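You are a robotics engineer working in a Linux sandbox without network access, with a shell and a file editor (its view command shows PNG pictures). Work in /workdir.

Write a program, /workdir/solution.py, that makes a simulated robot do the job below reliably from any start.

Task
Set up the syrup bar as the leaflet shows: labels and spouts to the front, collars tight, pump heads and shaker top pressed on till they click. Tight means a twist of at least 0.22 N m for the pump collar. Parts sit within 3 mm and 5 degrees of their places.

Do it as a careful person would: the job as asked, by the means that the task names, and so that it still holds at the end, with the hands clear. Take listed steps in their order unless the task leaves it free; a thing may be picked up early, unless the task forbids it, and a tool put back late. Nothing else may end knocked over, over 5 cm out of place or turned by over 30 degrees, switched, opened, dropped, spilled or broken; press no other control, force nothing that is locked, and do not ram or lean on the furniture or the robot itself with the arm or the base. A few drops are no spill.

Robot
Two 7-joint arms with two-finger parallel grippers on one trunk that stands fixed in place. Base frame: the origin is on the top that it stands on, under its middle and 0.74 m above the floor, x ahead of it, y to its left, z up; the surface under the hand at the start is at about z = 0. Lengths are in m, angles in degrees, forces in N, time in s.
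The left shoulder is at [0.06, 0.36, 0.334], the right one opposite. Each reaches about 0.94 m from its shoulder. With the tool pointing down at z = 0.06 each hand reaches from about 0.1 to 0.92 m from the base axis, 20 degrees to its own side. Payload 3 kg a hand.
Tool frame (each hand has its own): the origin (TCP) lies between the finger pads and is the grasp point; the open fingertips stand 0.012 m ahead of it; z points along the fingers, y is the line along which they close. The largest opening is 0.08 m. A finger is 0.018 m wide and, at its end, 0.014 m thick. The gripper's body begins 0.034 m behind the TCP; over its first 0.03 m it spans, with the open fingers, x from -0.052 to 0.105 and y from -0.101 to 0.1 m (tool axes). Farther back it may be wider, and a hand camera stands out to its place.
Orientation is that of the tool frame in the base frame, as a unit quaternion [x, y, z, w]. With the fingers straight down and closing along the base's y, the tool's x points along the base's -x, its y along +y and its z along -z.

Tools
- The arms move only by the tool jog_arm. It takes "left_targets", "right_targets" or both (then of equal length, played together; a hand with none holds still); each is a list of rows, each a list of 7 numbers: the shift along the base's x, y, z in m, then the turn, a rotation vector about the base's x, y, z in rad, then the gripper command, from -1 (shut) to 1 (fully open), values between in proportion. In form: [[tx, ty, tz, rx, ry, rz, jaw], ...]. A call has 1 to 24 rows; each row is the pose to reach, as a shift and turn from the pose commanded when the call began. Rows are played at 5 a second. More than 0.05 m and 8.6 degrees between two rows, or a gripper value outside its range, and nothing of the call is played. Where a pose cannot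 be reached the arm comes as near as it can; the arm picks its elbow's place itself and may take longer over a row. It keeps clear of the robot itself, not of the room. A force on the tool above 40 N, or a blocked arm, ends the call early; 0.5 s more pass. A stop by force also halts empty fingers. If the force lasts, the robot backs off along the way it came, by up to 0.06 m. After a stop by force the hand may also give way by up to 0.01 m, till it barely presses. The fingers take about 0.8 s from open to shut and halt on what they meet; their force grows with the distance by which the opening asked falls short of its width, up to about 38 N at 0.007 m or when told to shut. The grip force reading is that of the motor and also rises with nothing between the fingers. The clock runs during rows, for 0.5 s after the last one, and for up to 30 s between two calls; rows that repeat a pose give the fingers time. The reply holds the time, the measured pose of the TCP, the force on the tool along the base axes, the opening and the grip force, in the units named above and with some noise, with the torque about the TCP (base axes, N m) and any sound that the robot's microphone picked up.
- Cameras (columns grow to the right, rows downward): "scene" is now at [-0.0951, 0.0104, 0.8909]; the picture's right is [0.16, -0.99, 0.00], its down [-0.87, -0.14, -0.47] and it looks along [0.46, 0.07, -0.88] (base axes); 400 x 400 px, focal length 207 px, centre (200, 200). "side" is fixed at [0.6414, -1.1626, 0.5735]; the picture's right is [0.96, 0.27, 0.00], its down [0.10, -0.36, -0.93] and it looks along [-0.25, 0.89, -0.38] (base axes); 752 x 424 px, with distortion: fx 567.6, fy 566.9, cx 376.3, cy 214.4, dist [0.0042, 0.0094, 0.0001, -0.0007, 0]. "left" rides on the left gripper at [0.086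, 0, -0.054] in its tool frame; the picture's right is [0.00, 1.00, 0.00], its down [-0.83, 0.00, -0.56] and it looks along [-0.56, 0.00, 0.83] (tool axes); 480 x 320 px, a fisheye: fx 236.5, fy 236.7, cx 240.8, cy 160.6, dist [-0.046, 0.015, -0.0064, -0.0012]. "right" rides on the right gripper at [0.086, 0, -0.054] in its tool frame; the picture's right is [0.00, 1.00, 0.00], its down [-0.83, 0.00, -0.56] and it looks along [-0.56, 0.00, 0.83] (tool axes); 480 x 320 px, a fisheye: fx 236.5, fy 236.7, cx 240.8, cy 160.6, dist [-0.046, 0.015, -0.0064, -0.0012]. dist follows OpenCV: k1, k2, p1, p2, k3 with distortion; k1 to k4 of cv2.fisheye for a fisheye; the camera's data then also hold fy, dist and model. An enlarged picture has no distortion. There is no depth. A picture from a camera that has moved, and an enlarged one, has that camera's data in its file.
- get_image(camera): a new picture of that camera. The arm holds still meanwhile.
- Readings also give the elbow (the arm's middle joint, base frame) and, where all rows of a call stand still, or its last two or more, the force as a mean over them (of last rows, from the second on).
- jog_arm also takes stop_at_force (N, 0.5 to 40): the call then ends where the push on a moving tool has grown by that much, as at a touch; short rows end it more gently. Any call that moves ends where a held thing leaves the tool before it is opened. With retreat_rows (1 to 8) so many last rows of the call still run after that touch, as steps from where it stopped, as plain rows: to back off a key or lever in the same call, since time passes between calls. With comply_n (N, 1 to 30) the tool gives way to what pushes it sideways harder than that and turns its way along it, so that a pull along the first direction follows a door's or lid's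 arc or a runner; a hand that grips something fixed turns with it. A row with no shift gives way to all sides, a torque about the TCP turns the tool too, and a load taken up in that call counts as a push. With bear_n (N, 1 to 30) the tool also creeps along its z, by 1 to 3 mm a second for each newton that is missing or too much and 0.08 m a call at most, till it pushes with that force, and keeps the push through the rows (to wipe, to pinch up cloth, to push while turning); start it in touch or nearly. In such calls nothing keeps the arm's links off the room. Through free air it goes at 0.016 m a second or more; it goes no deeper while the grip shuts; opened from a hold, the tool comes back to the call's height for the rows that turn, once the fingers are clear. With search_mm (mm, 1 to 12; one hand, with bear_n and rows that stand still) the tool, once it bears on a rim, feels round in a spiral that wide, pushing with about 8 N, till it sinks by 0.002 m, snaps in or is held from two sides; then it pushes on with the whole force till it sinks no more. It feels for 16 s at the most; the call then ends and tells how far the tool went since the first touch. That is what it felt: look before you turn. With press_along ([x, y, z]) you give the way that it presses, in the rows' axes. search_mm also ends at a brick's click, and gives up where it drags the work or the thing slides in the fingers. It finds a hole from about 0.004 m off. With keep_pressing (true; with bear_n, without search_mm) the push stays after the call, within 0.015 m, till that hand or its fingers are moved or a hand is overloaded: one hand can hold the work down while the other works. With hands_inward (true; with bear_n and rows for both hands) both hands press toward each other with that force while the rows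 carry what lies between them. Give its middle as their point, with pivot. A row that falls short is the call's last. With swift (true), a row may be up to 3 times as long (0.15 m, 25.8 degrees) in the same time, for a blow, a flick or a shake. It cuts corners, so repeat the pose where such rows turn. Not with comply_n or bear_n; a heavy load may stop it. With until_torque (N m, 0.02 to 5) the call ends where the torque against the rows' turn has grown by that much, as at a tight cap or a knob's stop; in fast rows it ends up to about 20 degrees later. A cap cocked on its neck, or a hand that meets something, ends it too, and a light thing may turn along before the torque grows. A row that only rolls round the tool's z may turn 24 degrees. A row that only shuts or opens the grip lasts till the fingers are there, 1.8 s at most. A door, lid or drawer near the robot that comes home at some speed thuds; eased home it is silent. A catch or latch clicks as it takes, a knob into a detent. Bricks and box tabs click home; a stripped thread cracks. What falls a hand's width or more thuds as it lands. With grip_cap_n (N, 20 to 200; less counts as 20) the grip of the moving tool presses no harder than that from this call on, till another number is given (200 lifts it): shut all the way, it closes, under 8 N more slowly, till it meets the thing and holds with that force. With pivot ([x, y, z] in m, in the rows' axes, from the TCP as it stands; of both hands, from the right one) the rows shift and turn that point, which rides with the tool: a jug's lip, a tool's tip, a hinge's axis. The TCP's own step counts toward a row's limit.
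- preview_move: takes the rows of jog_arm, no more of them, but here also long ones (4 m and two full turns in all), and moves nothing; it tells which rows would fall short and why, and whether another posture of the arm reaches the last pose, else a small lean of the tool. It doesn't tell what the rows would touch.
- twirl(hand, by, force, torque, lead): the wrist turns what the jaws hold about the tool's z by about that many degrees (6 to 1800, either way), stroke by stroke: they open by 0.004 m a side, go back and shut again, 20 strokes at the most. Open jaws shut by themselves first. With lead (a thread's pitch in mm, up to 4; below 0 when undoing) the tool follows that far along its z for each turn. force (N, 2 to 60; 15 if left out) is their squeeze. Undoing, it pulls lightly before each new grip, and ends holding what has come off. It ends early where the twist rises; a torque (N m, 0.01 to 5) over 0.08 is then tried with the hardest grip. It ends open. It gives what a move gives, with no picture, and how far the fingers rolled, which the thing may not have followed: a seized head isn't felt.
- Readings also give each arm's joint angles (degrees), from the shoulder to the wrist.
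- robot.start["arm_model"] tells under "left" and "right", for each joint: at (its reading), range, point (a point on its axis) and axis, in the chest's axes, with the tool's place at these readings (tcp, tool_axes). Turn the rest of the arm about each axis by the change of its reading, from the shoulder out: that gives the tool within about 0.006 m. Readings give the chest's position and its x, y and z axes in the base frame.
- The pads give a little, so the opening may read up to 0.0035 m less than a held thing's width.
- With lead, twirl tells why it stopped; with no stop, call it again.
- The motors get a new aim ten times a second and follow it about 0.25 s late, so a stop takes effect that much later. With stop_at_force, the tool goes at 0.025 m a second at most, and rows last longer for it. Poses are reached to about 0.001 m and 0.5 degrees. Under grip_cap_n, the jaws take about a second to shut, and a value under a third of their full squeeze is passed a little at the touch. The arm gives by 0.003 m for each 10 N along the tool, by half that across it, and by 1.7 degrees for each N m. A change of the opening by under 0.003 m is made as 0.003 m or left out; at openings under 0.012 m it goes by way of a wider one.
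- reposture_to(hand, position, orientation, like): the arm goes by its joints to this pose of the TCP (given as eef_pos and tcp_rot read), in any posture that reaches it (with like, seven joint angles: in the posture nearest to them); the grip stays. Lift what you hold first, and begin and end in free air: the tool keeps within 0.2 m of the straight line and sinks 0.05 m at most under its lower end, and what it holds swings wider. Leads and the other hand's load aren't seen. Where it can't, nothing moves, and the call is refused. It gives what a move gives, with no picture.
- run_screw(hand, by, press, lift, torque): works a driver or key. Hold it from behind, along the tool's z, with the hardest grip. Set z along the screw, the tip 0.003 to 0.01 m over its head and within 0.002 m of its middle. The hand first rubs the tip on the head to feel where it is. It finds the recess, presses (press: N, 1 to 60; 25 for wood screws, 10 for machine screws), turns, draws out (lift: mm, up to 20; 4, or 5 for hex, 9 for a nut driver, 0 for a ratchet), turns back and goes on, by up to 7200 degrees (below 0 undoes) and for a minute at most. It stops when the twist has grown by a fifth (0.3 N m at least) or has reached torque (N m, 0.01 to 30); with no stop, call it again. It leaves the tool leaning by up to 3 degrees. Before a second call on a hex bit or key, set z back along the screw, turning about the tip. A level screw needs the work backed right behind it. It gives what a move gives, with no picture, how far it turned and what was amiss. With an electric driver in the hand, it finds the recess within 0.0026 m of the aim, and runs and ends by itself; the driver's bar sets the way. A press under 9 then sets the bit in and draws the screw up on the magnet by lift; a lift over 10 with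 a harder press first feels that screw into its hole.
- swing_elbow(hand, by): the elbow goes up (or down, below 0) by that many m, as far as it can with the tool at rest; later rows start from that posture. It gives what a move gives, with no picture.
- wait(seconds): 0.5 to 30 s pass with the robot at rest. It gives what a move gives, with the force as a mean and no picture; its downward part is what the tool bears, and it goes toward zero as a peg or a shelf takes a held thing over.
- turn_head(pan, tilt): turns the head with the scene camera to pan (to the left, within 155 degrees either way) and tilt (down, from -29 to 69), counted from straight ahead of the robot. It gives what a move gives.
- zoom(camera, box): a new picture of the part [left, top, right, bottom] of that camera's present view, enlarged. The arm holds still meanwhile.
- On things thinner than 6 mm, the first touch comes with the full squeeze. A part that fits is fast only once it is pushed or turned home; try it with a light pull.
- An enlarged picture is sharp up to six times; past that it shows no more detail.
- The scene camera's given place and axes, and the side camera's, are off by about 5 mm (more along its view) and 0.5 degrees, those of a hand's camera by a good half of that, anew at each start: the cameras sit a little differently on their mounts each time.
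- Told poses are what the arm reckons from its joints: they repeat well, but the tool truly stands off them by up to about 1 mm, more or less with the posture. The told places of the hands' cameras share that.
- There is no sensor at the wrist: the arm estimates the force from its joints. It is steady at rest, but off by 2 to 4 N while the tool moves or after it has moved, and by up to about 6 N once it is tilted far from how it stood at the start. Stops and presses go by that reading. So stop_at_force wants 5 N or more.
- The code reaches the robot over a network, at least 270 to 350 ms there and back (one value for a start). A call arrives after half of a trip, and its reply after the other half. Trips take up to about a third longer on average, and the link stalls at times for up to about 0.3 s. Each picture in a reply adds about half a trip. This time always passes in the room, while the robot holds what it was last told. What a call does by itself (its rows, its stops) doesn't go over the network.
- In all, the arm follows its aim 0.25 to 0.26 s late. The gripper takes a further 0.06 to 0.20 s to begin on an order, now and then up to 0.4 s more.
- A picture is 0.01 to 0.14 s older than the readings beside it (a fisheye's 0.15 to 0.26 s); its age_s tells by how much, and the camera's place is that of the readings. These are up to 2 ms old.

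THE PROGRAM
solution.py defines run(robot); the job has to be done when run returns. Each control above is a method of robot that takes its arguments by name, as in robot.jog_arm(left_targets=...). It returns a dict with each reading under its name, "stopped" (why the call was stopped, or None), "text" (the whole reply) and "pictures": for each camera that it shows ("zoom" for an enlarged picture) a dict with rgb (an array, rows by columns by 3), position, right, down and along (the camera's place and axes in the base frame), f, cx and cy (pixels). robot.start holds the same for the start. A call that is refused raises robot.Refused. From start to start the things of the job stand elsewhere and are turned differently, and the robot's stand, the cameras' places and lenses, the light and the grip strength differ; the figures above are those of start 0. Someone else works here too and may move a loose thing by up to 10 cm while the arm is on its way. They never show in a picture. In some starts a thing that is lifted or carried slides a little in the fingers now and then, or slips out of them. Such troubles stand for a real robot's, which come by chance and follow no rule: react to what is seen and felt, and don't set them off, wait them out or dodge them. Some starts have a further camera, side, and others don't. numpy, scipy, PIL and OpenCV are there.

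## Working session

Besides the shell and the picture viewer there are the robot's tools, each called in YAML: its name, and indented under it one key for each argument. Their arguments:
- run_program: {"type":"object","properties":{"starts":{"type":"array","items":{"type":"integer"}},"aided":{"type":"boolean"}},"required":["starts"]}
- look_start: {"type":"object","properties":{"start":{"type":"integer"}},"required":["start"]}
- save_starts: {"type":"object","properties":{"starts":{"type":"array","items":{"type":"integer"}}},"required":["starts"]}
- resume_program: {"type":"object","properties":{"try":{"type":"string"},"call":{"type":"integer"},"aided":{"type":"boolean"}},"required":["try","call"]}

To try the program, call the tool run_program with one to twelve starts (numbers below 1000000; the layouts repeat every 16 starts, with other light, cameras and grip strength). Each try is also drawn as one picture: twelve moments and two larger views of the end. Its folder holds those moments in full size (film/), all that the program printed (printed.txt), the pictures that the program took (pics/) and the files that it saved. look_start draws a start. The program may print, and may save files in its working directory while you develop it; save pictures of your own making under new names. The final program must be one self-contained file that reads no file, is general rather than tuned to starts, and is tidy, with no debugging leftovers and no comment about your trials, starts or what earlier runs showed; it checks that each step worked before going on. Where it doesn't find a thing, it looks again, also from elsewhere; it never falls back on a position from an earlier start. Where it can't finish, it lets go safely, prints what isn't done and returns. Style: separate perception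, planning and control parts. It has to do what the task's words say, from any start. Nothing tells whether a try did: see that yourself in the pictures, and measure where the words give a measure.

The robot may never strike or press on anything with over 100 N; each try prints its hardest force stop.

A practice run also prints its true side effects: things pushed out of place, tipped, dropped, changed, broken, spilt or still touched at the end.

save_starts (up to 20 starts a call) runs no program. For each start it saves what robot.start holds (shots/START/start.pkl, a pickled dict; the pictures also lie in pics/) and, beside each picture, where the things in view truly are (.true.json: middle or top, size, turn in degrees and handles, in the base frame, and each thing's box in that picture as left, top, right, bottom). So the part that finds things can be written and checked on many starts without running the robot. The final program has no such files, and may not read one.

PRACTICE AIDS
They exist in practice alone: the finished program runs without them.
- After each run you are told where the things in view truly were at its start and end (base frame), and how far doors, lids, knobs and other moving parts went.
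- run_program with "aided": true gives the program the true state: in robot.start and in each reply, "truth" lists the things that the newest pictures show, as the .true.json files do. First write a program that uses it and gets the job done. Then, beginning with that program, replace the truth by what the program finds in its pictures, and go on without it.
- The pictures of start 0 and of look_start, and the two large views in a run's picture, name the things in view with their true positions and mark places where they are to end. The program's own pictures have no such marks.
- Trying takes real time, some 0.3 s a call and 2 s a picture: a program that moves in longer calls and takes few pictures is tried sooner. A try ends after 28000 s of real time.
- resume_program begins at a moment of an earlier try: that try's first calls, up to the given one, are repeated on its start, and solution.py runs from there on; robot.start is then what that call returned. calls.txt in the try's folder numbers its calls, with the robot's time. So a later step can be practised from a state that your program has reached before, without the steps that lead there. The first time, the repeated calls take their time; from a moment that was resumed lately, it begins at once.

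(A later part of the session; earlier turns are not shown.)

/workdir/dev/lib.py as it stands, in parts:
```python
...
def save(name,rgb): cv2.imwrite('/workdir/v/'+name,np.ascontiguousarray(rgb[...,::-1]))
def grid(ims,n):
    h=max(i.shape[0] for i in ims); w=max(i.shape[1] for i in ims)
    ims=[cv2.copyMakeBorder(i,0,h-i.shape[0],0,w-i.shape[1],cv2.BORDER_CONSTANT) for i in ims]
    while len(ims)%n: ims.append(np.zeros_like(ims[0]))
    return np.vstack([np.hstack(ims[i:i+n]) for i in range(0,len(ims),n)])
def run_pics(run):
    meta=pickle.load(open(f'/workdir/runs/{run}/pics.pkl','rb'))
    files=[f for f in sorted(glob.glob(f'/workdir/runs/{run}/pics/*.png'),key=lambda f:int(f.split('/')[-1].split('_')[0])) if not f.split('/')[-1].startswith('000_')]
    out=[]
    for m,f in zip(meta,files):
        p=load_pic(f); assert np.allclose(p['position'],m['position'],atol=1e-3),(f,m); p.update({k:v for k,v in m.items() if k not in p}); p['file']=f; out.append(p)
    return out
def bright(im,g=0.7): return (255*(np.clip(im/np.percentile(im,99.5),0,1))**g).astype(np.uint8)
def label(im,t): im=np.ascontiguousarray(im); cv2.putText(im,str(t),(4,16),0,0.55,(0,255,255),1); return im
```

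```bash
cd /workdir/dev; cat p3_plan.py
```

```text
# ======================================================================================================
# Planning: kinematics, clearance, postures and ways
# ======================================================================================================

# Modified Denavit-Hartenberg rows (a, d, cos alpha, sin alpha) of the arm, and the tool on its last link.
LINKS = [(0, 0.333, 1, 0), (0, 0, 0, -1), (0, 0.316, 0, 1), (0.0825, 0, 0, 1), (-0.0825, 0.384, 0, -1),
         (0, 0, 0, 1), (0.088, 0, 0, 1)]
TOOL_ON_WRIST = pose((0, 0, 0.207), turn("z", np.pi))
EASY_POSTURE = np.array([0, 0, 0, -120, 0, 120, 0]) * DEG

# Balls (link, x, y, z, radius) that cover the arm; link 8 is the tool.
ARM_BALLS = np.array([
    (0, 0, 0, 0.05, 0.085), (0, -0.08, 0, 0.04, 0.08),
    (1, 0, -0.065, 0, 0.064), (1, 0, -0.03, -0.05, 0.062), (1, 0, 0, -0.12, 0.06), (1, 0, 0, -0.19, 0.06),
    (2, 0, 0, 0.065, 0.064), (2, 0, -0.05, 0.03, 0.062), (2, 0, -0.12, 0, 0.06), (2, 0, -0.18, 0, 0.06),
    (3, 0, 0, -0.09, 0.06), (3, 0.035, 0.02, -0.045, 0.058), (3, 0.0825, 0.055, 0, 0.057),
    (4, 0, 0, 0.055, 0.057), (4, -0.045, 0.04, 0.025, 0.058), (4, -0.0825, 0.09, 0, 0.06),
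    (5, 0, 0, -0.23, 0.06), (5, 0, 0.03, -0.18, 0.055), (5, 0, 0.07, -0.13, 0.04), (5, 0, 0.085, -0.07, 0.042),
    (5, 0, 0.075, 0, 0.056),
    (6, 0, 0, -0.005, 0.056), (6, 0.088, 0.035, 0, 0.05), (6, 0.088, -0.015, 0, 0.05),
    (7, 0, 0, 0.07, 0.048), (8, 0, -0.058, -0.122, 0.032)])
HAND_BALLS = np.array(
    [(8, 0, y, z, 0.025) for y in np.linspace(-0.079, 0.079, 7) for z in (-0.057, -0.078)]
    + [(8, -0.036, y, z, 0.017) for y in (-0.02, 0, 0.02) for z in (-0.056, -0.08)]
    + [(8, 0.088, 0, -0.056, 0.021), (8, 0.06, 0, -0.075, 0.014), (8, 0.035, 0, -0.09, 0.016)])
FINGER_BALLS = np.array([(8, 0, 0.007, 0.003, 0.01), (8, 0, 0.01, -0.011, 0.011), (8, 0, 0.013, -0.026, 0.013)])
ARM_MARGIN, HAND_MARGIN, ROBOT_MARGIN, JOINT_MARGIN = 0.008, 0.002, 0.006, 4 * DEG

HEAD_POST = [cylinder(0.058, (0, 0.09)), box((-0.115, 0.075), (-0.03, 0.03), (0.085, 0.12)),
             Solid(pose((-0.095, 0, 0.39), turn("y", -17.5 * DEG)), (0, 0, 0.3), 0.028),
             Solid(pose((-0.15, 0, 0.8), turn("y", 10 * DEG)), (0, 0, 0.18), 0.07)]


def link_pose(i, angle):
    a, d, ca, sa = LINKS[i]
    c, s = np.cos(angle), np.sin(angle)
    T = np.zeros(np.shape(angle) + (4, 4))
    T[..., 0, 0], T[..., 0, 1], T[..., 0, 3] = c, -s, a
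    T[..., 1, 0], T[..., 1, 1], T[..., 1, 2], T[..., 1, 3] = s * ca, c * ca, -sa, -d * sa
    T[..., 2, 0], T[..., 2, 1], T[..., 2, 2], T[..., 2, 3] = s * sa, c * sa, ca, d * ca
    T[..., 3, 3] = 1
    return T


class Arm:
    """Kinematics of one arm. Postures are rows of seven angles in the convention of LINKS."""

    def __init__(self, hand, model):
        side = -1 if hand == "left" else 1
        self.hand = hand
        self.sign = np.array([side, 1, side, -1, side, -1, side])
        self.zero = np.array([0, 0, 0, 0, 0, np.pi, 0])
        self.base = pose((*model["point"][0][:2], 0.001))
        self.low, self.high = np.sort(self.from_readings(np.array(model["range"]).T), axis=0)

    def from_readings(self, readings):
        return np.radians(readings) * self.sign + self.zero

    def to_readings(self, q):
        return np.degrees((q - self.zero) * self.sign)

    def frames(self, q):
        chain = [np.broadcast_to(self.base, q.shape[:-1] + (4, 4))]
        for i in range(7):
            chain.append(chain[-1] @ link_pose(i, q[..., i]))
        return np.stack(chain + [chain[-1] @ TOOL_ON_WRIST], -3)

    def tool(self, q):
        return self.frames(q)[..., 8, :, :]

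    @staticmethod
    def jacobian(frames):
        axes = frames[..., 1:8, :3, 2]
        levers = frames[..., 8:, :3, 3] - frames[..., 1:8, :3, 3]
        return np.swapaxes(np.concatenate([np.cross(axes, levers), axes], -1), -1, -2)

    def joint_room(self, q):
        return np.minimum(q - self.low, self.high - q).min(-1)

    def postures(self, T, spacing=14 * DEG):
        """Postures that put the tool at T, in closed form for a sweep of the last joint."""
        q7 = np.linspace(self.low[6], self.high[6], 329)
        wrist = inverse(self.base) @ T @ inverse(TOOL_ON_WRIST) @ np.linalg.inv(link_pose(6, q7))
        shoulder = np.einsum("nji,nj->ni", wrist[:, :3, :3], [0, 0, LINKS[0][1]] - wrist[:, :3, 3])
        offset, upper, fore = LINKS[3][0], LINKS[2][1], LINKS[4][1]
        a, b = np.hypot(offset, upper), np.hypot(offset, fore)
        bend = (a * a + b * b - (shoulder ** 2).sum(1)) / (2 * a * b)
        q4 = np.arccos(np.clip(bend, -1, 1)) - np.pi - np.arctan(offset / upper) - np.arctan(offset / fore)
        seen = np.linalg.inv(link_pose(3, q4) @ link_pose(4, 0 * q4)) @ [0, 0, -upper, 1]
        slant = seen[:, 2] / np.hypot(shoulder[:, 0], shoulder[:, 1])
        found = []
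        for branch in (1, -1):
            q6 = np.arctan2(shoulder[:, 0], shoulder[:, 1]) + branch * np.arccos(np.clip(slant, -1, 1))
            w = np.einsum("nij,nj->ni", link_pose(5, q6)[:, :3, :3], shoulder)
            q5 = np.arctan2(seen[:, 1], seen[:, 0]) - np.arctan2(w[:, 1], w[:, 0])
            R = wrist[:, :3, :3] @ np.swapaxes((link_pose(3, q4) @ link_pose(4, q5) @ link_pose(5, q6))[:, :3, :3], 1, 2)
            for k in (1, -1):
                q = np.stack([np.arctan2(k * R[:, 1, 2], k * R[:, 0, 2]), k * np.arccos(np.clip(R[:, 2, 2], -1, 1)),
                              np.arctan2(k * R[:, 2, 1], -k * R[:, 2, 0]), q4, q5, q6, q7], 1)
                found.append(q[(np.abs(bend) < 1) & (np.abs(slant) < 1)])
        q = (np.concatenate(found) - self.low) % (2 * np.pi) + self.low
        q = q[self.joint_room(q) > JOINT_MARGIN]
        travelled = np.cumsum(np.linalg.norm(np.diff(q, axis=0, prepend=q[:1]), axis=1))
        return q[np.unique(travelled // spacing, return_index=True)[1]]

    def step_to(self, q, T):
        """One least-motion step of postures q toward the tool pose T, and how far off they were."""
        frames = self.frames(q)
        tool = frames[..., 8, :, :]
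        error = np.concatenate([T[..., :3, 3] - tool[..., :3, 3],
                                np.cross(tool[..., :3, :3], T[..., :3, :3], axis=-2).sum(-1) / 2], -1)
        J = self.jacobian(frames)
        Jt = np.swapaxes(J, -1, -2)
        step = (Jt @ np.linalg.solve(J @ Jt + 1e-5 * np.eye(6), error[..., None]))[..., 0]
        return q + step, np.linalg.norm(error * [1, 1, 1, 0.2, 0.2, 0.2], axis=-1)

    def follow(self, q, poses):
        """The postures (steps, n, 7) that straight moves through `poses` lead to, and which ones keep up."""
        trail, keeps_up = [q], np.ones(len(q), bool)
        for A, B in zip(poses, poses[1:]):
            shift, spin = B[:3, 3] - A[:3, 3], rotation_between(A, B)
            count = int(max(np.linalg.norm(shift) / 0.03, np.linalg.norm(spin) / (10 * DEG))) + 1
            for t in np.arange(1, count + 1) / count:
                T = pose(A[:3, 3] + t * shift, Rotation.from_rotvec(t * spin).as_matrix() @ A[:3, :3])
                q, error = self.step_to(self.step_to(q, T)[0], T)
                keeps_up &= (error < 0.005) & (np.abs(q - trail[-1]).max(-1) < 25 * DEG)
                trail.append(q)
        return np.array(trail), keeps_up

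    def balls(self, q, table):
        frames = self.frames(q)[..., table[:, 0].astype(int), :3, :]
        return (frames[..., :3] @ table[:, 1:4, None])[..., 0] + frames[..., 3]


class Space:
    """What one arm, with its opening and load, has to keep clear of."""

    def __init__(self, arm, solids, other_arm, other_q, opening=0.08, load=()):
        fingers = FINGER_BALLS + [0, 0, opening / 2, 0, 0]
        self.arm, self.solids = arm, list(solids)
        self.table = np.vstack([ARM_BALLS, HAND_BALLS, fingers, fingers * [1, 1, -1, 1, 1], np.reshape(load, (-1, 5))])
        self.radii = self.table[:, 4]
        self.margins = np.zeros(len(self.table))
        self.margins[:len(ARM_BALLS) + len(HAND_BALLS)] = HAND_MARGIN
        self.margins[:len(ARM_BALLS)] = ARM_MARGIN
        self.moving = self.table[:, 0] >= 2
        other = np.vstack([ARM_BALLS, HAND_BALLS[::3], [(8, 0, y, -0.012, 0.03) for y in (-0.04, 0.04)]])
        self.other_centres, self.other_radii = other_arm.balls(other_q, other), other[:, 4]

    def clearances(self, q):
        """The least room, beyond the margins, of the arm's links and of the hand with its load."""
        centres = self.arm.balls(q, self.table).astype(np.float32)
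        links = self.table[:, 0]
        room = distances(self.solids, centres).min(-1) - self.margins
        robot = np.minimum(distances(HEAD_POST, centres).min(-1), self._gaps(centres, self.other_centres, self.other_radii))
        for near, far in ((links <= 1, links >= 5), (links == 2, links >= 6), (links == 3, links >= 8)):
            robot[..., far] = np.minimum(robot[..., far], self._gaps(centres[..., far, :], centres[..., near, :], self.radii[near]))
        room = np.minimum(room, robot - ROBOT_MARGIN) - self.radii
        return room[..., self.moving & (links < 7)].min(-1), room[..., links >= 7].min(-1)

    @staticmethod
    def _gaps(points, centres, radii):
        squares = ((points ** 2).sum(-1)[..., None] + (centres ** 2).sum(-1)[..., None, :]
                   - 2 * points @ np.swapaxes(centres, -1, -2))
        return (np.sqrt(np.maximum(squares, 0)) - radii).min(-1)

    def rate(self, q, poses):
        """A cost for each start posture of going straight through `poses`; infinite where it can't."""
        trail, keeps_up = self.arm.follow(q, poses)
        joints = self.arm.joint_room(trail).min(0)
        cost = np.full(len(q), np.inf)
        ok = np.flatnonzero(keeps_up & (joints > JOINT_MARGIN))
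        if len(ok):
            trail = trail[:, ok]
            links, hand = (room.min(0) for room in self.clearances(trail))
            agility = np.linalg.svd(self.arm.jacobian(self.arm.frames(trail[[0, -1]])), compute_uv=False)[..., -1].min(0)
            value = (3 * np.clip(1 - links / 0.06, 0, 1) ** 2 + 2 * np.clip(1 - hand / 0.02, 0, 1) ** 2
                     + 3 * np.clip(1 - joints[ok] / (25 * DEG), 0, 1) ** 2 + 3 * np.clip(1 - agility / 0.1, 0, 1) ** 2
                     + 0.25 * (((trail[0] - EASY_POSTURE) * [0.6, 0.6, 1, 0.3, 1, 0.5, 0.5]) ** 2).sum(-1))
            cost[ok] = np.where((links > 0) & (hand > 0) & (agility > 0.025), value, np.inf)
        return cost

    def best_postures(self, poses, near=None):
        """(cost, start posture) for going straight through `poses`, the best first."""
        q = self.arm.postures(poses[0])
        if len(q):
            q = q[np.minimum(*self.clearances(q)) > 0]
        if not len(q):
            return []
        cost = self.rate(q, poses)
        if near is not None:
            cost = cost + 0.15 * np.abs(q - near).max(-1)
        return [(cost[i], q[i]) for i in np.argsort(cost) if np.isfinite(cost[i])]

    def leg_is_free(self, start, goal, max_lean):
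        """Whether a straight move of the joints is clear and keeps the tool near its line and its lean."""
        t = np.linspace(0, 1, int(np.abs(goal - start).max() / (2.5 * DEG)) + 3)[:, None]
        q = start + t * (goal - start)
        tools = self.arm.tool(q)
        points = tools[:, :3, 3]
        line = unit(points[-1] - points[0])
        along = np.clip((points - points[0]) @ line, 0, np.linalg.norm(points[-1] - points[0]))
        gravity = tools[:, 2, :3]
        if (np.linalg.norm(points - points[0] - along[:, None] * line, axis=1).max() > 0.15
                or points[:, 2].min() < min(points[0, 2], points[-1, 2]) - 0.035
                or (gravity @ gravity[0]).min() < np.cos(max_lean)):
            return False
        ramp = np.minimum(t, 1 - t)[:, 0] * np.abs(goal - start).max() / (20 * DEG)
        for room in self.clearances(q):
            at_ends = np.where(t[:, 0] < 0.5, room[0], room[-1])
            if (room < np.minimum(0.015, at_ends - 0.002 + 0.012 * ramp)).any():
                return False
        return True

    def _middle(self, start, goal, rise, keep_lean):
        """A posture half way, with the tool at the ends' height plus `rise`."""
        q = (start + goal) / 2
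        A, B = self.arm.tool(np.array([start, goal]))
        for _ in range(8):
            T = self.arm.tool(q)
            if keep_lean:
                T[:3, :3] = Rotation.from_rotvec(np.cross(T[:3, :3] @ A[2, :3], UP)).as_matrix() @ T[:3, :3]
            T[2, 3] += np.clip((A[2, 3] + B[2, 3]) / 2 + rise - T[2, 3], -0.05, 0.05)
            q = self.arm.step_to(q, T)[0]
        return q

    def _split(self, start, goal, max_lean, depth):
        if self.leg_is_free(start, goal, max_lean):
            return [goal]
        for rise in (0.0, 0.06, 0.14) if depth else ():
            middle = self._middle(start, goal, rise, max_lean < np.pi / 2)
            if self.arm.joint_room(middle) > JOINT_MARGIN and min(self.clearances(middle)) > 0.015:
                first = self._split(start, middle, max_lean, depth - 1)
                second = first and self._split(middle, goal, max_lean, depth - 1)
                if second:
                    return first + second
        return None

    def way(self, start, goal, max_lean=np.pi):
        """Postures to pass through from start to goal by straight moves of the joints, or None."""
        direct = self._split(start, goal, max_lean, 2)
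        if direct:
            return direct
        A, B = self.arm.tool(np.array([start, goal]))
        lean = turn("z", -np.arctan2(A[0, 1], -A[1, 1]) + np.pi) @ A[:3, :3] if max_lean < np.pi / 2 else turn("y", np.pi)
        stops = [self.arm.postures(pose((x, y, z), turn("z", heading) @ lean), 40 * DEG)
                 for x, y in self.arm.base[:2, 3] * [[1, 0.9], [1, 0.4], [1, -0.1]] + [[0.4, 0], [0.34, 0], [0.24, 0]]
                 for z in (0.38, 0.52) for heading in np.arange(0, 360, 60) * DEG]
        stops = np.concatenate(stops)
        stops = stops[np.minimum(*self.clearances(stops)) > 0.03]
        detour = np.linalg.norm(stops - start, axis=1) + np.linalg.norm(stops - goal, axis=1)
        for stop in stops[np.argsort(detour)[:15]]:
            first = self._split(start, stop, max_lean, 2)
            second = first and self._split(stop, goal, max_lean, 2)
            if second:
                return first + second
        return None
```

```bash
cd /workdir/dev; cat devtail.py x_data.py lib.py off.py t1.py build.py
```

```text
# ---- development logger ----
import time as _time, pickle as _pickle, traceback as _tb
_LOG = open('log.txt', 'w'); _T0 = _time.time(); _PICS = []
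np.set_printoptions(precision=2, suppress=True, linewidth=250)
def log(*a): print(*a, file=_LOG, flush=True)
class _Spy:
    def __init__(s, robot): s.robot = robot; s.start = robot.start; s.Refused = robot.Refused; s.n = 0; s.last = robot.start; s.truth = []
    def __getattr__(s, name):
        def call(**k):
            s.n += 1
            kk = {a: (round(b, 3) if isinstance(b, float) else b) for a, b in k.items() if a not in ('left_targets', 'right_targets', 'position', 'orientation', 'like', 'hand')}
            try: r = getattr(s.robot, name)(**k)
            except s.robot.Refused as e:
                log(f'#{s.n}', name, kk, 'REFUSED', e); raise
            if 'truth' in r: s.truth = r['truth']
            if name in ('zoom', 'get_image'):
                pic = list(r['pictures'].values())[0]
                _PICS.append(dict(n=s.n, camera=k['camera'], kind=name, position=pic['position'], cx=pic['cx'], truth=r.get('truth'),
                                  **{a: s.last[a] for a in ('left_eef_pos', 'left_tcp_rot', 'right_eef_pos', 'right_tcp_rot', 'left_width', 'right_width')}))
                log(f'#{s.n}', name, kk); return r
            if 'left_eef_pos' in r: s.last = r
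            h = 'left' if 'left_targets' in k or k.get('hand') == 'left' else 'right'
            extra = [l for l in r['text'].split('\n') if not l.startswith(('left_', 'right_', 'chest', 'head pan', 'time_s', 'left joints', 'right joints', 'stops so far'))]
            rows = k.get(h + '_targets')
            log(f'#{s.n}', name, kk or '', h[0], (f'd={(np.array(rows[-1][:3]) * 1000).round(1)} j={rows[-1][6]:.2f} n={len(rows)}' if rows else ''), 't', r.get('time_s'), 'p', r.get(h + '_eef_pos'), 'F', r.get(h + '_ft_force'), 'T', r.get(h + '_ft_torque'),
                'w', r.get(h + '_width'), r.get(h + '_grip_force'), ('q', r.get(h + '_joint angles')) if name == 'reposture_to' else '', ' | '.join(extra))
            return r
        return call
_run = run if 'run' in globals() else None
def run(robot):
    global SPY
    SPY = _Spy(robot)
    try: (globals().get('experiment') or _run)(SPY)
    except Exception:
        log(_tb.format_exc()); print(_tb.format_exc()[-700:])
    finally:
        log('REAL', round(_time.time() - _T0), 'cpu', round(_time.process_time())); _pickle.dump(_PICS, open('pics.pkl', 'wb'))

CAM = pose((0.086, 0, -0.054), np.array([[0, -0.8272, -0.5619], [1, 0, 0], [0, -0.5619, 0.8272]]))
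def experiment(robot):
    st = {'r': robot.start}
    arms = {h: Arm(h, robot.start['arm_model'][h]) for h in HANDS}
    T = robot.start['truth']; stand = [t for t in T if t['name'] == 'syrup stand'][0]['centre']
    sol = [box((-1, 2), (-2, 2), (-1, 0)), box((-1, 2), (stand[1] + 0.645, 3), (-1, 3)), box((.79, 2), (-2, 2), (-1, 3)),
           Solid(pose((0.64, stand[1], 0.13), turn('y', 30 * DEG)), (0.02, 0.28, 0.17))]
    for t in T: sol.append(Solid(upright(*t['centre'], t['yaw'] * DEG), np.array(t['size']) / 2 + (np.array([.015, .015, 0]) if t['name'] == 'pump' else 0)))
    q = lambda h: arms[h].from_readings(st['r'][h + '_joint angles'])
    def space(h): o = HANDS[h == 'left']; return Space(arms[h], sol, arms[o], q(o))
    def travel(h, goal):
        way = space(h).way(q(h), goal)
        if not way: log('no way'); return False
        for w in way:
            P = arms[h].tool(w)
            try: st['r'] = robot.reposture_to(hand=h, position=list(P[:3, 3]), orientation=list(Rotation.from_matrix(P[:3, :3]).as_quat()), like=list(arms[h].to_readings(w)))
            except robot.Refused: return False
        return True
    def park(h): travel(h, np.array([-25 if h == 'left' else 0, -10, 0, -50, 0, 60, 0]) * DEG)
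    def view(h, P, half, heading, tilt, dist, tag, full=False):
        G = tool_pose((0, 0, 0), heading * DEG, tilt * DEG); C = G @ CAM
        G[:3, 3] = np.array(P) - C[:3, 2] * dist - C[:3, 3]
        b = space(h).best_postures([G], q(h))
        if not b: log('no posture', tag); return
        if not travel(h, b[0][1]): return
        a = int(236.5 * half / dist)
        robot.zoom(camera=h, box=[240 - a, 160 - a, 240 + a, 160 + a]); _PICS[-1]['tag'] = tag
        if full: robot.get_image(camera=h); _PICS[-1]['tag'] = tag + '_full'
    park('left')
    S = np.array([0.432, 0.036, 0.02])
    for h in ('right', 'left'):
        for heading, dy, tilt in ((0, -0.1, 0), (0, 0.1, 0), (90, -0.1, 0), (-90, 0.1, 0), (160, 0, -20), (0, -0.12, -30), (0, 0.12, -30)):
            view(h, S + [0, dy, 0], 0.12, heading, tilt, 0.25, 'stand')
        if h == 'right':
            for heading, tilt in ((0, 0), (90, -25), (0, 25)): view(h, (0.488, -0.254, 0.135), 0.035, heading, tilt, 0.2, 'pump')
            view(h, (0.487, -0.27, 0.085), 0.09, 0, 25, 0.28, 'pumpall'); view(h, (0.486, -0.33, 0.1), 0.13, 0, 0, 0.26, 'rack')
            for heading, tilt in ((0, -20), (90, 0), (180, 0)): view(h, (0.353, -0.217, 0.01), 0.042, heading, tilt, 0.19, 'head')
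            view(h, (0.323, -0.05, 0.01), 0.06, 0, -20, 0.2, 'trough'); view(h, (0.323, -0.05, 0.01), 0.06, 90, 0, 0.2, 'trough')
        else:
            for heading, tilt in ((-90, 0), (180, 0), (-120, -25)): view(h, (0.208, -0.178, 0.01), 0.028, heading, tilt, 0.19, 'collar')
            for heading, tilt in ((-90, 0), (180, 0), (-150, -25)): view(h, (0.135, -0.035, 0.01), 0.055, heading, tilt, 0.2, 'top')
            for heading, tilt in ((180, 0), (-90, 0), (180, 25), (0, -30)): view(h, (0.418, 0.443, 0.04), 0.05, heading, tilt, 0.21, 'shaker')
            for heading, tilt in ((180, 0), (-115, 0), (-115, 20), (0, -30)): view(h, (0.335, 0.304, 0.09), 0.07, heading, tilt, 0.22, 'flask', True)
            for heading, tilt in ((0, 0), (90, 0)): view(h, (0.605, 0.294, 0.09), 0.07, heading, tilt, 0.22, 'cake')
        park(h)
    robot.turn_head(pan=0, tilt=62)
    robot.get_image(camera='scene')
import numpy as np, cv2, json, pickle, glob
def load_pic(path):
    j=json.load(open(path[:-4]+'.json'))
    for k in ('position','right','down','along','dist'):
        if k in j: j[k]=np.array(j[k],float)
    j['rgb']=cv2.imread(path)[...,::-1].copy()
    return j
def proj(p,X):
    X=np.asarray(X,float); d=X-p['position']
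    x=d@p['right']; y=d@p['down']; z=d@p['along']
    f=p['f']; fy=p.get('fy',f)
    if p.get('model')=='fisheye':
        r=np.hypot(x,y)+1e-12; th=np.arctan2(r,z); k=p['dist']; t2=th*th
        td=th*(1+t2*(k[0]+t2*(k[1]+t2*(k[2]+t2*k[3]))))
        return np.stack([p['cx']+f*td*x/r,p['cy']+fy*td*y/r],-1)
    return np.stack([p['cx']+f*x/z,p['cy']+fy*y/z],-1)
def ortho(p,z=0,xr=(-0.2,0.9),yr=(-0.8,0.95),res=0.003):
    xs=np.arange(xr[1],xr[0],-res); ys=np.arange(yr[1],yr[0],-res)
    X,Y=np.meshgrid(xs,ys,indexing='ij')
    uv=proj(p,np.stack([X,Y,np.full_like(X,z)],-1)).astype(np.float32)
    return cv2.remap(p['rgb'],uv[...,0]-.5,uv[...,1]-.5,cv2.INTER_LINEAR)
def truth(s):
    return json.load(open(f'/workdir/shots/{s%16}/pics/000_scene.true.json'))['things']
def save(name,rgb): cv2.imwrite('/workdir/v/'+name,np.ascontiguousarray(rgb[...,::-1]))
def grid(ims,n):
    h=max(i.shape[0] for i in ims); w=max(i.shape[1] for i in ims)
    ims=[cv2.copyMakeBorder(i,0,h-i.shape[0],0,w-i.shape[1],cv2.BORDER_CONSTANT) for i in ims]
    while len(ims)%n: ims.append(np.zeros_like(ims[0]))
    return np.vstack([np.hstack(ims[i:i+n]) for i in range(0,len(ims),n)])
def run_pics(run):
    meta=pickle.load(open(f'/workdir/runs/{run}/pics.pkl','rb'))
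    files=[f for f in sorted(glob.glob(f'/workdir/runs/{run}/pics/*.png'),key=lambda f:int(f.split('/')[-1].split('_')[0])) if not f.split('/')[-1].startswith('000_')]
    out=[]
    for m,f in zip(meta,files):
        p=load_pic(f); assert np.allclose(p['position'],m['position'],atol=1e-3),(f,m); p.update({k:v for k,v in m.items() if k not in p}); p['file']=f; out.append(p)
    return out
def bright(im,g=0.7): return (255*(np.clip(im/np.percentile(im,99.5),0,1))**g).astype(np.uint8)
def label(im,t): im=np.ascontiguousarray(im); cv2.putText(im,str(t),(4,16),0,0.55,(0,255,255),1); return im
import sys,time; sys.path.insert(0,'/workdir/dev')
from lib import *
import os
exec(''.join(open('/workdir/dev/'+p+'.py').read() for p in ['p0_head','p1_shapes','p2a_fit','p2b_find','p3_plan'] if os.path.exists('/workdir/dev/'+p+'.py')))
np.set_printoptions(precision=2,suppress=True,linewidth=200)
def overlay(shape,T,pic,g=0.6,win=0.0006,im=None):
    im=bright(pic.rgb,g).copy() if im is None else im; o=Outline(shape,T,pic)
    if len(o.points)>5:
        off,sure,_=o.match(win)
        for (u,v),s in zip(o.uv,sure): cv2.circle(im,(int(round(u*8)),int(round(v*8))),6,(0,255,0) if s>0.4 else (255,0,0),-1,cv2.LINE_AA,3)
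    return im
def desc(T): return f'xyz {T[:3,3]*1000} yaw {np.degrees(yaw_of(T)):.2f} lean {np.degrees(lean_of(T)):.2f}'
def edge_report(shape,items,win=0.001,names=None):
    """per edge: best offsets (horizontal normal/radial, z) in mm"""
    acc={}
    for T,pic in items:
        eye=apply(inverse(T),pic.eye); rows=shape.edges(eye); ids=np.concatenate([[i if i<len(shape.creases) else -1-int(round(np.hypot(*r[0,:2])*1e4))]*len(r) for i,r in enumerate(rows)])
        o=Outline(shape,T,pic)
        if len(o.points)<6: continue
        off,sure,d=o.match(win); d=d@T[:3,:3]
        vert=np.abs(o.local[:,5])>0.9
        n=np.where(vert[:,None],unit(o.local[:,:3]*[1,1,0]),np.cross(o.local[:,3:],UP))
        for k in np.unique(ids[o.index]):
            m=ids[o.index]==k; acc.setdefault(k,[]).append(np.c_[(d*n).sum(1)[m],d[m,2],off[m],sure[m]])
    out={}
    for k,v in sorted(acc.items()):
        v=np.vstack(v); w=v[:,3]; x=np.zeros(2)
        for _ in range(6):
            ww=w/(1+((v[:,2]-v[:,:2]@x)/0.0002)**2); x=np.linalg.solve(v[:,:2].T@(v[:,:2]*ww[:,None])+0.05*np.eye(2),v[:,:2].T@(ww*v[:,2]))
        r=v[:,2]-v[:,:2]@x
        out[k]=(x*1000,w.mean(),np.median(np.abs(r[w>0.2]))*1000 if (w>.2).any() else 9,len(v))
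    return out
def fit_dims(build,D,free,T,pics,mounts=None,wins=(0.003,0.002,0.0015,0.001,0.001,0.0007,0.0007,0.0005,0.0005,0.0005),calib=False,tfree=(0.02,0.02,1e-5,1e-5,1e-5,0.5),dsig=0.003):
    D=dict(D); D0=dict(D); n=len(free); cams=list(HANDS); st=np.zeros(6+12)
    if mounts:
        for i,c in enumerate(cams): st[6+6*i:12+6*i]=np.r_[mounts[c][:3,3],Rotation.from_matrix(mounts[c][:3,:3]).as_rotvec()]
    for win in wins:
        sh=build(D); sp=np.r_[tfree,([.003]*3+[.006]*3)*2 if calib else [1e-7]*12,[dsig]*n]
        N=np.diag(sp**-2.); g=np.zeros(18+n); g[18:]=-np.array([D[k]-D0[k] for k in free])/dsig**2; TT=T@twist(st[:6]); S=[]
        alts=[build({**D,k:D[k]+1e-7}) for k in free]
        for p in pics:
            k=6+6*cams.index(p.camera); p.pose=p.told@twist(st[k:k+6]); o=Outline(sh,TT,p); eye=apply(inverse(TT),p.eye)
            if len(o.points)<6: continue
            off,sure,d=o.match(win); J=np.zeros((len(off),18+n)); J[:,:6]=levers(o.points,d,TT); J[:,k:k+6]=-levers(o.points,d,p.pose)
            base=np.vstack(sh.edges(eye))
            for j,a in enumerate(alts):
                e=np.vstack(a.edges(eye))
                if len(e)==len(base): J[:,18+j]=(((e-base)[o.index,:3]/1e-7)@TT[:3,:3].T*d).sum(1)
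            w=sure/(0.6*win)**2; N+=J.T@(J*w[:,None]); g+=J.T@(w*off); S.append(sure.mean())
        x=np.linalg.solve(N,g); st+=x[:18]
        for j,k in enumerate(free): D[k]+=x[18+j]
    sd=np.sqrt(np.diag(np.linalg.inv(N)))[18:]
    print(' '.join(f'{k}={D[k]*1000:.2f}({s*1000:.2f})' for k,s in zip(free,sd)),'support',np.array(S))
    return D,T@twist(st[:6]),{c:twist(st[6+6*i:12+6*i]) for i,c in enumerate(cams)}
exec(open('dev/off.py').read())
P=run_pics('006_start0')
pics=[Picture(p,p['camera']) for p in P if p.get('tag')=='stand']
T=upright(.432,.036,0,-90*DEG)
def build(d):
    c=rectangle(span(0,d['hx']),span(0,d['hy']),d['zf'],0.0051,0.003)
    c+=rectangle(span(d['tx'],d['tox']),span(d['ty'],d['toy']),d['tz'],0.0081)+rectangle(span(d['tx'],d['tix']),span(d['ty'],d['tiy']),d['tz'],0.0081)
    c+=rectangle(span(d['tx'],d['tbx']),span(d['ty'],d['tby']),d['zf'],0.0081)
    c+=[circle(d['ro'],d['rz'],36,d['rx'],d['ry']),circle(d['ri'],d['rz'],36,d['rx'],d['ry'])]
    op=[box(span(0,.195),span(0,.0625),(0,d['zf'])),cylinder(d['ro'],(0.01,d['rz']),d['rx'],d['ry'])]+walls(span(d['tx'],d['tox']),span(d['ty'],d['toy']),(0.01,d['tz']),0.002)
    for i in range(4):
        x=d['px']+i*d['pitch']
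        for h in (d['po'],d['pi']): c+=rectangle(span(x,h),span(d['py'],h),d['pz'],0.0051)
        c+=rectangle(span(x,d['pb']),span(d['py'],d['pb']),d['zf'],0.0081)
        op+=walls(span(x,d['po']),span(d['py'],d['po']),(0.01,d['pz']),d['po']-d['pi'])
    return Shape('s',c,op,op)
D=dict(hx=.195,hy=.0625,zf=.012,tx=-.0365,ty=-.0345,tox=.1495,toy=.0245,tix=.1475,tiy=.0225,tbx=.146,tby=.021,tz=.018,ro=.028,ri=.025,rz=.03,rx=.152,ry=.025,px=-.149,pitch=.075,po=.031,pi=.028,pb=.026,py=.025,pz=.044)
D,T,m=fit_dims(build,D,[k for k in D if k not in('hx',)],T,pics,calib=True,wins=[.004,.003,.003]+[.002]*4+[.0015]*4+[.001]*6+[.0007]*6)
print(desc(T))
for h in HANDS: print(h,m[h][:3,3]*1000,np.degrees(Rotation.from_matrix(m[h][:3,:3]).as_rotvec()))
pickle.dump(m,open('v/mounts0.pkl','wb'))
S=build(D)
for p in pics: f=refine(S,T,[p],reach=0.0015); print((f.pose[:3,3]-T[:3,3])*1000,round(f.support,2),end=';')
save('a.png',grid([cv2.resize(overlay(S,T,pics[i],0.5,0.0007)[80:400],None,fx=1.5,fy=1.5) for i in (0,5)],2))
import sys
# usage: build.py final | build.py part1 part2 ... (dev build with logger)
P='/workdir/dev/'
ALL=['p0_head','p1_shapes','p2_see','p3_plan','p4_move','p5_job']
args=sys.argv[1:]
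if args==['final']: parts=ALL
elif args and args[0]=='dev': parts=ALL+['devtail']+args[1:]
else: parts=args
open('/workdir/solution.py','w').write(''.join(open(P+p+'.py').read() for p in parts))
```

```bash
cd /workdir; export OMP_NUM_THREADS=1 OPENBLAS_NUM_THREADS=1; cat > dev/t2.py <<'E'
exec(open('dev/off.py').read())
P=run_pics('006_start0')
save('a.png',grid([label(bright(P[i]['rgb'],0.6),i) for i in (7,8,9,10,12,13,23,24)],4))
save('b.png',grid([label(bright(P[i]['rgb'],0.6),i) for i in (25,26,27,28,30,32,34,14)],4))
E
python3 dev/t2.py
```

```text
(no output)
```

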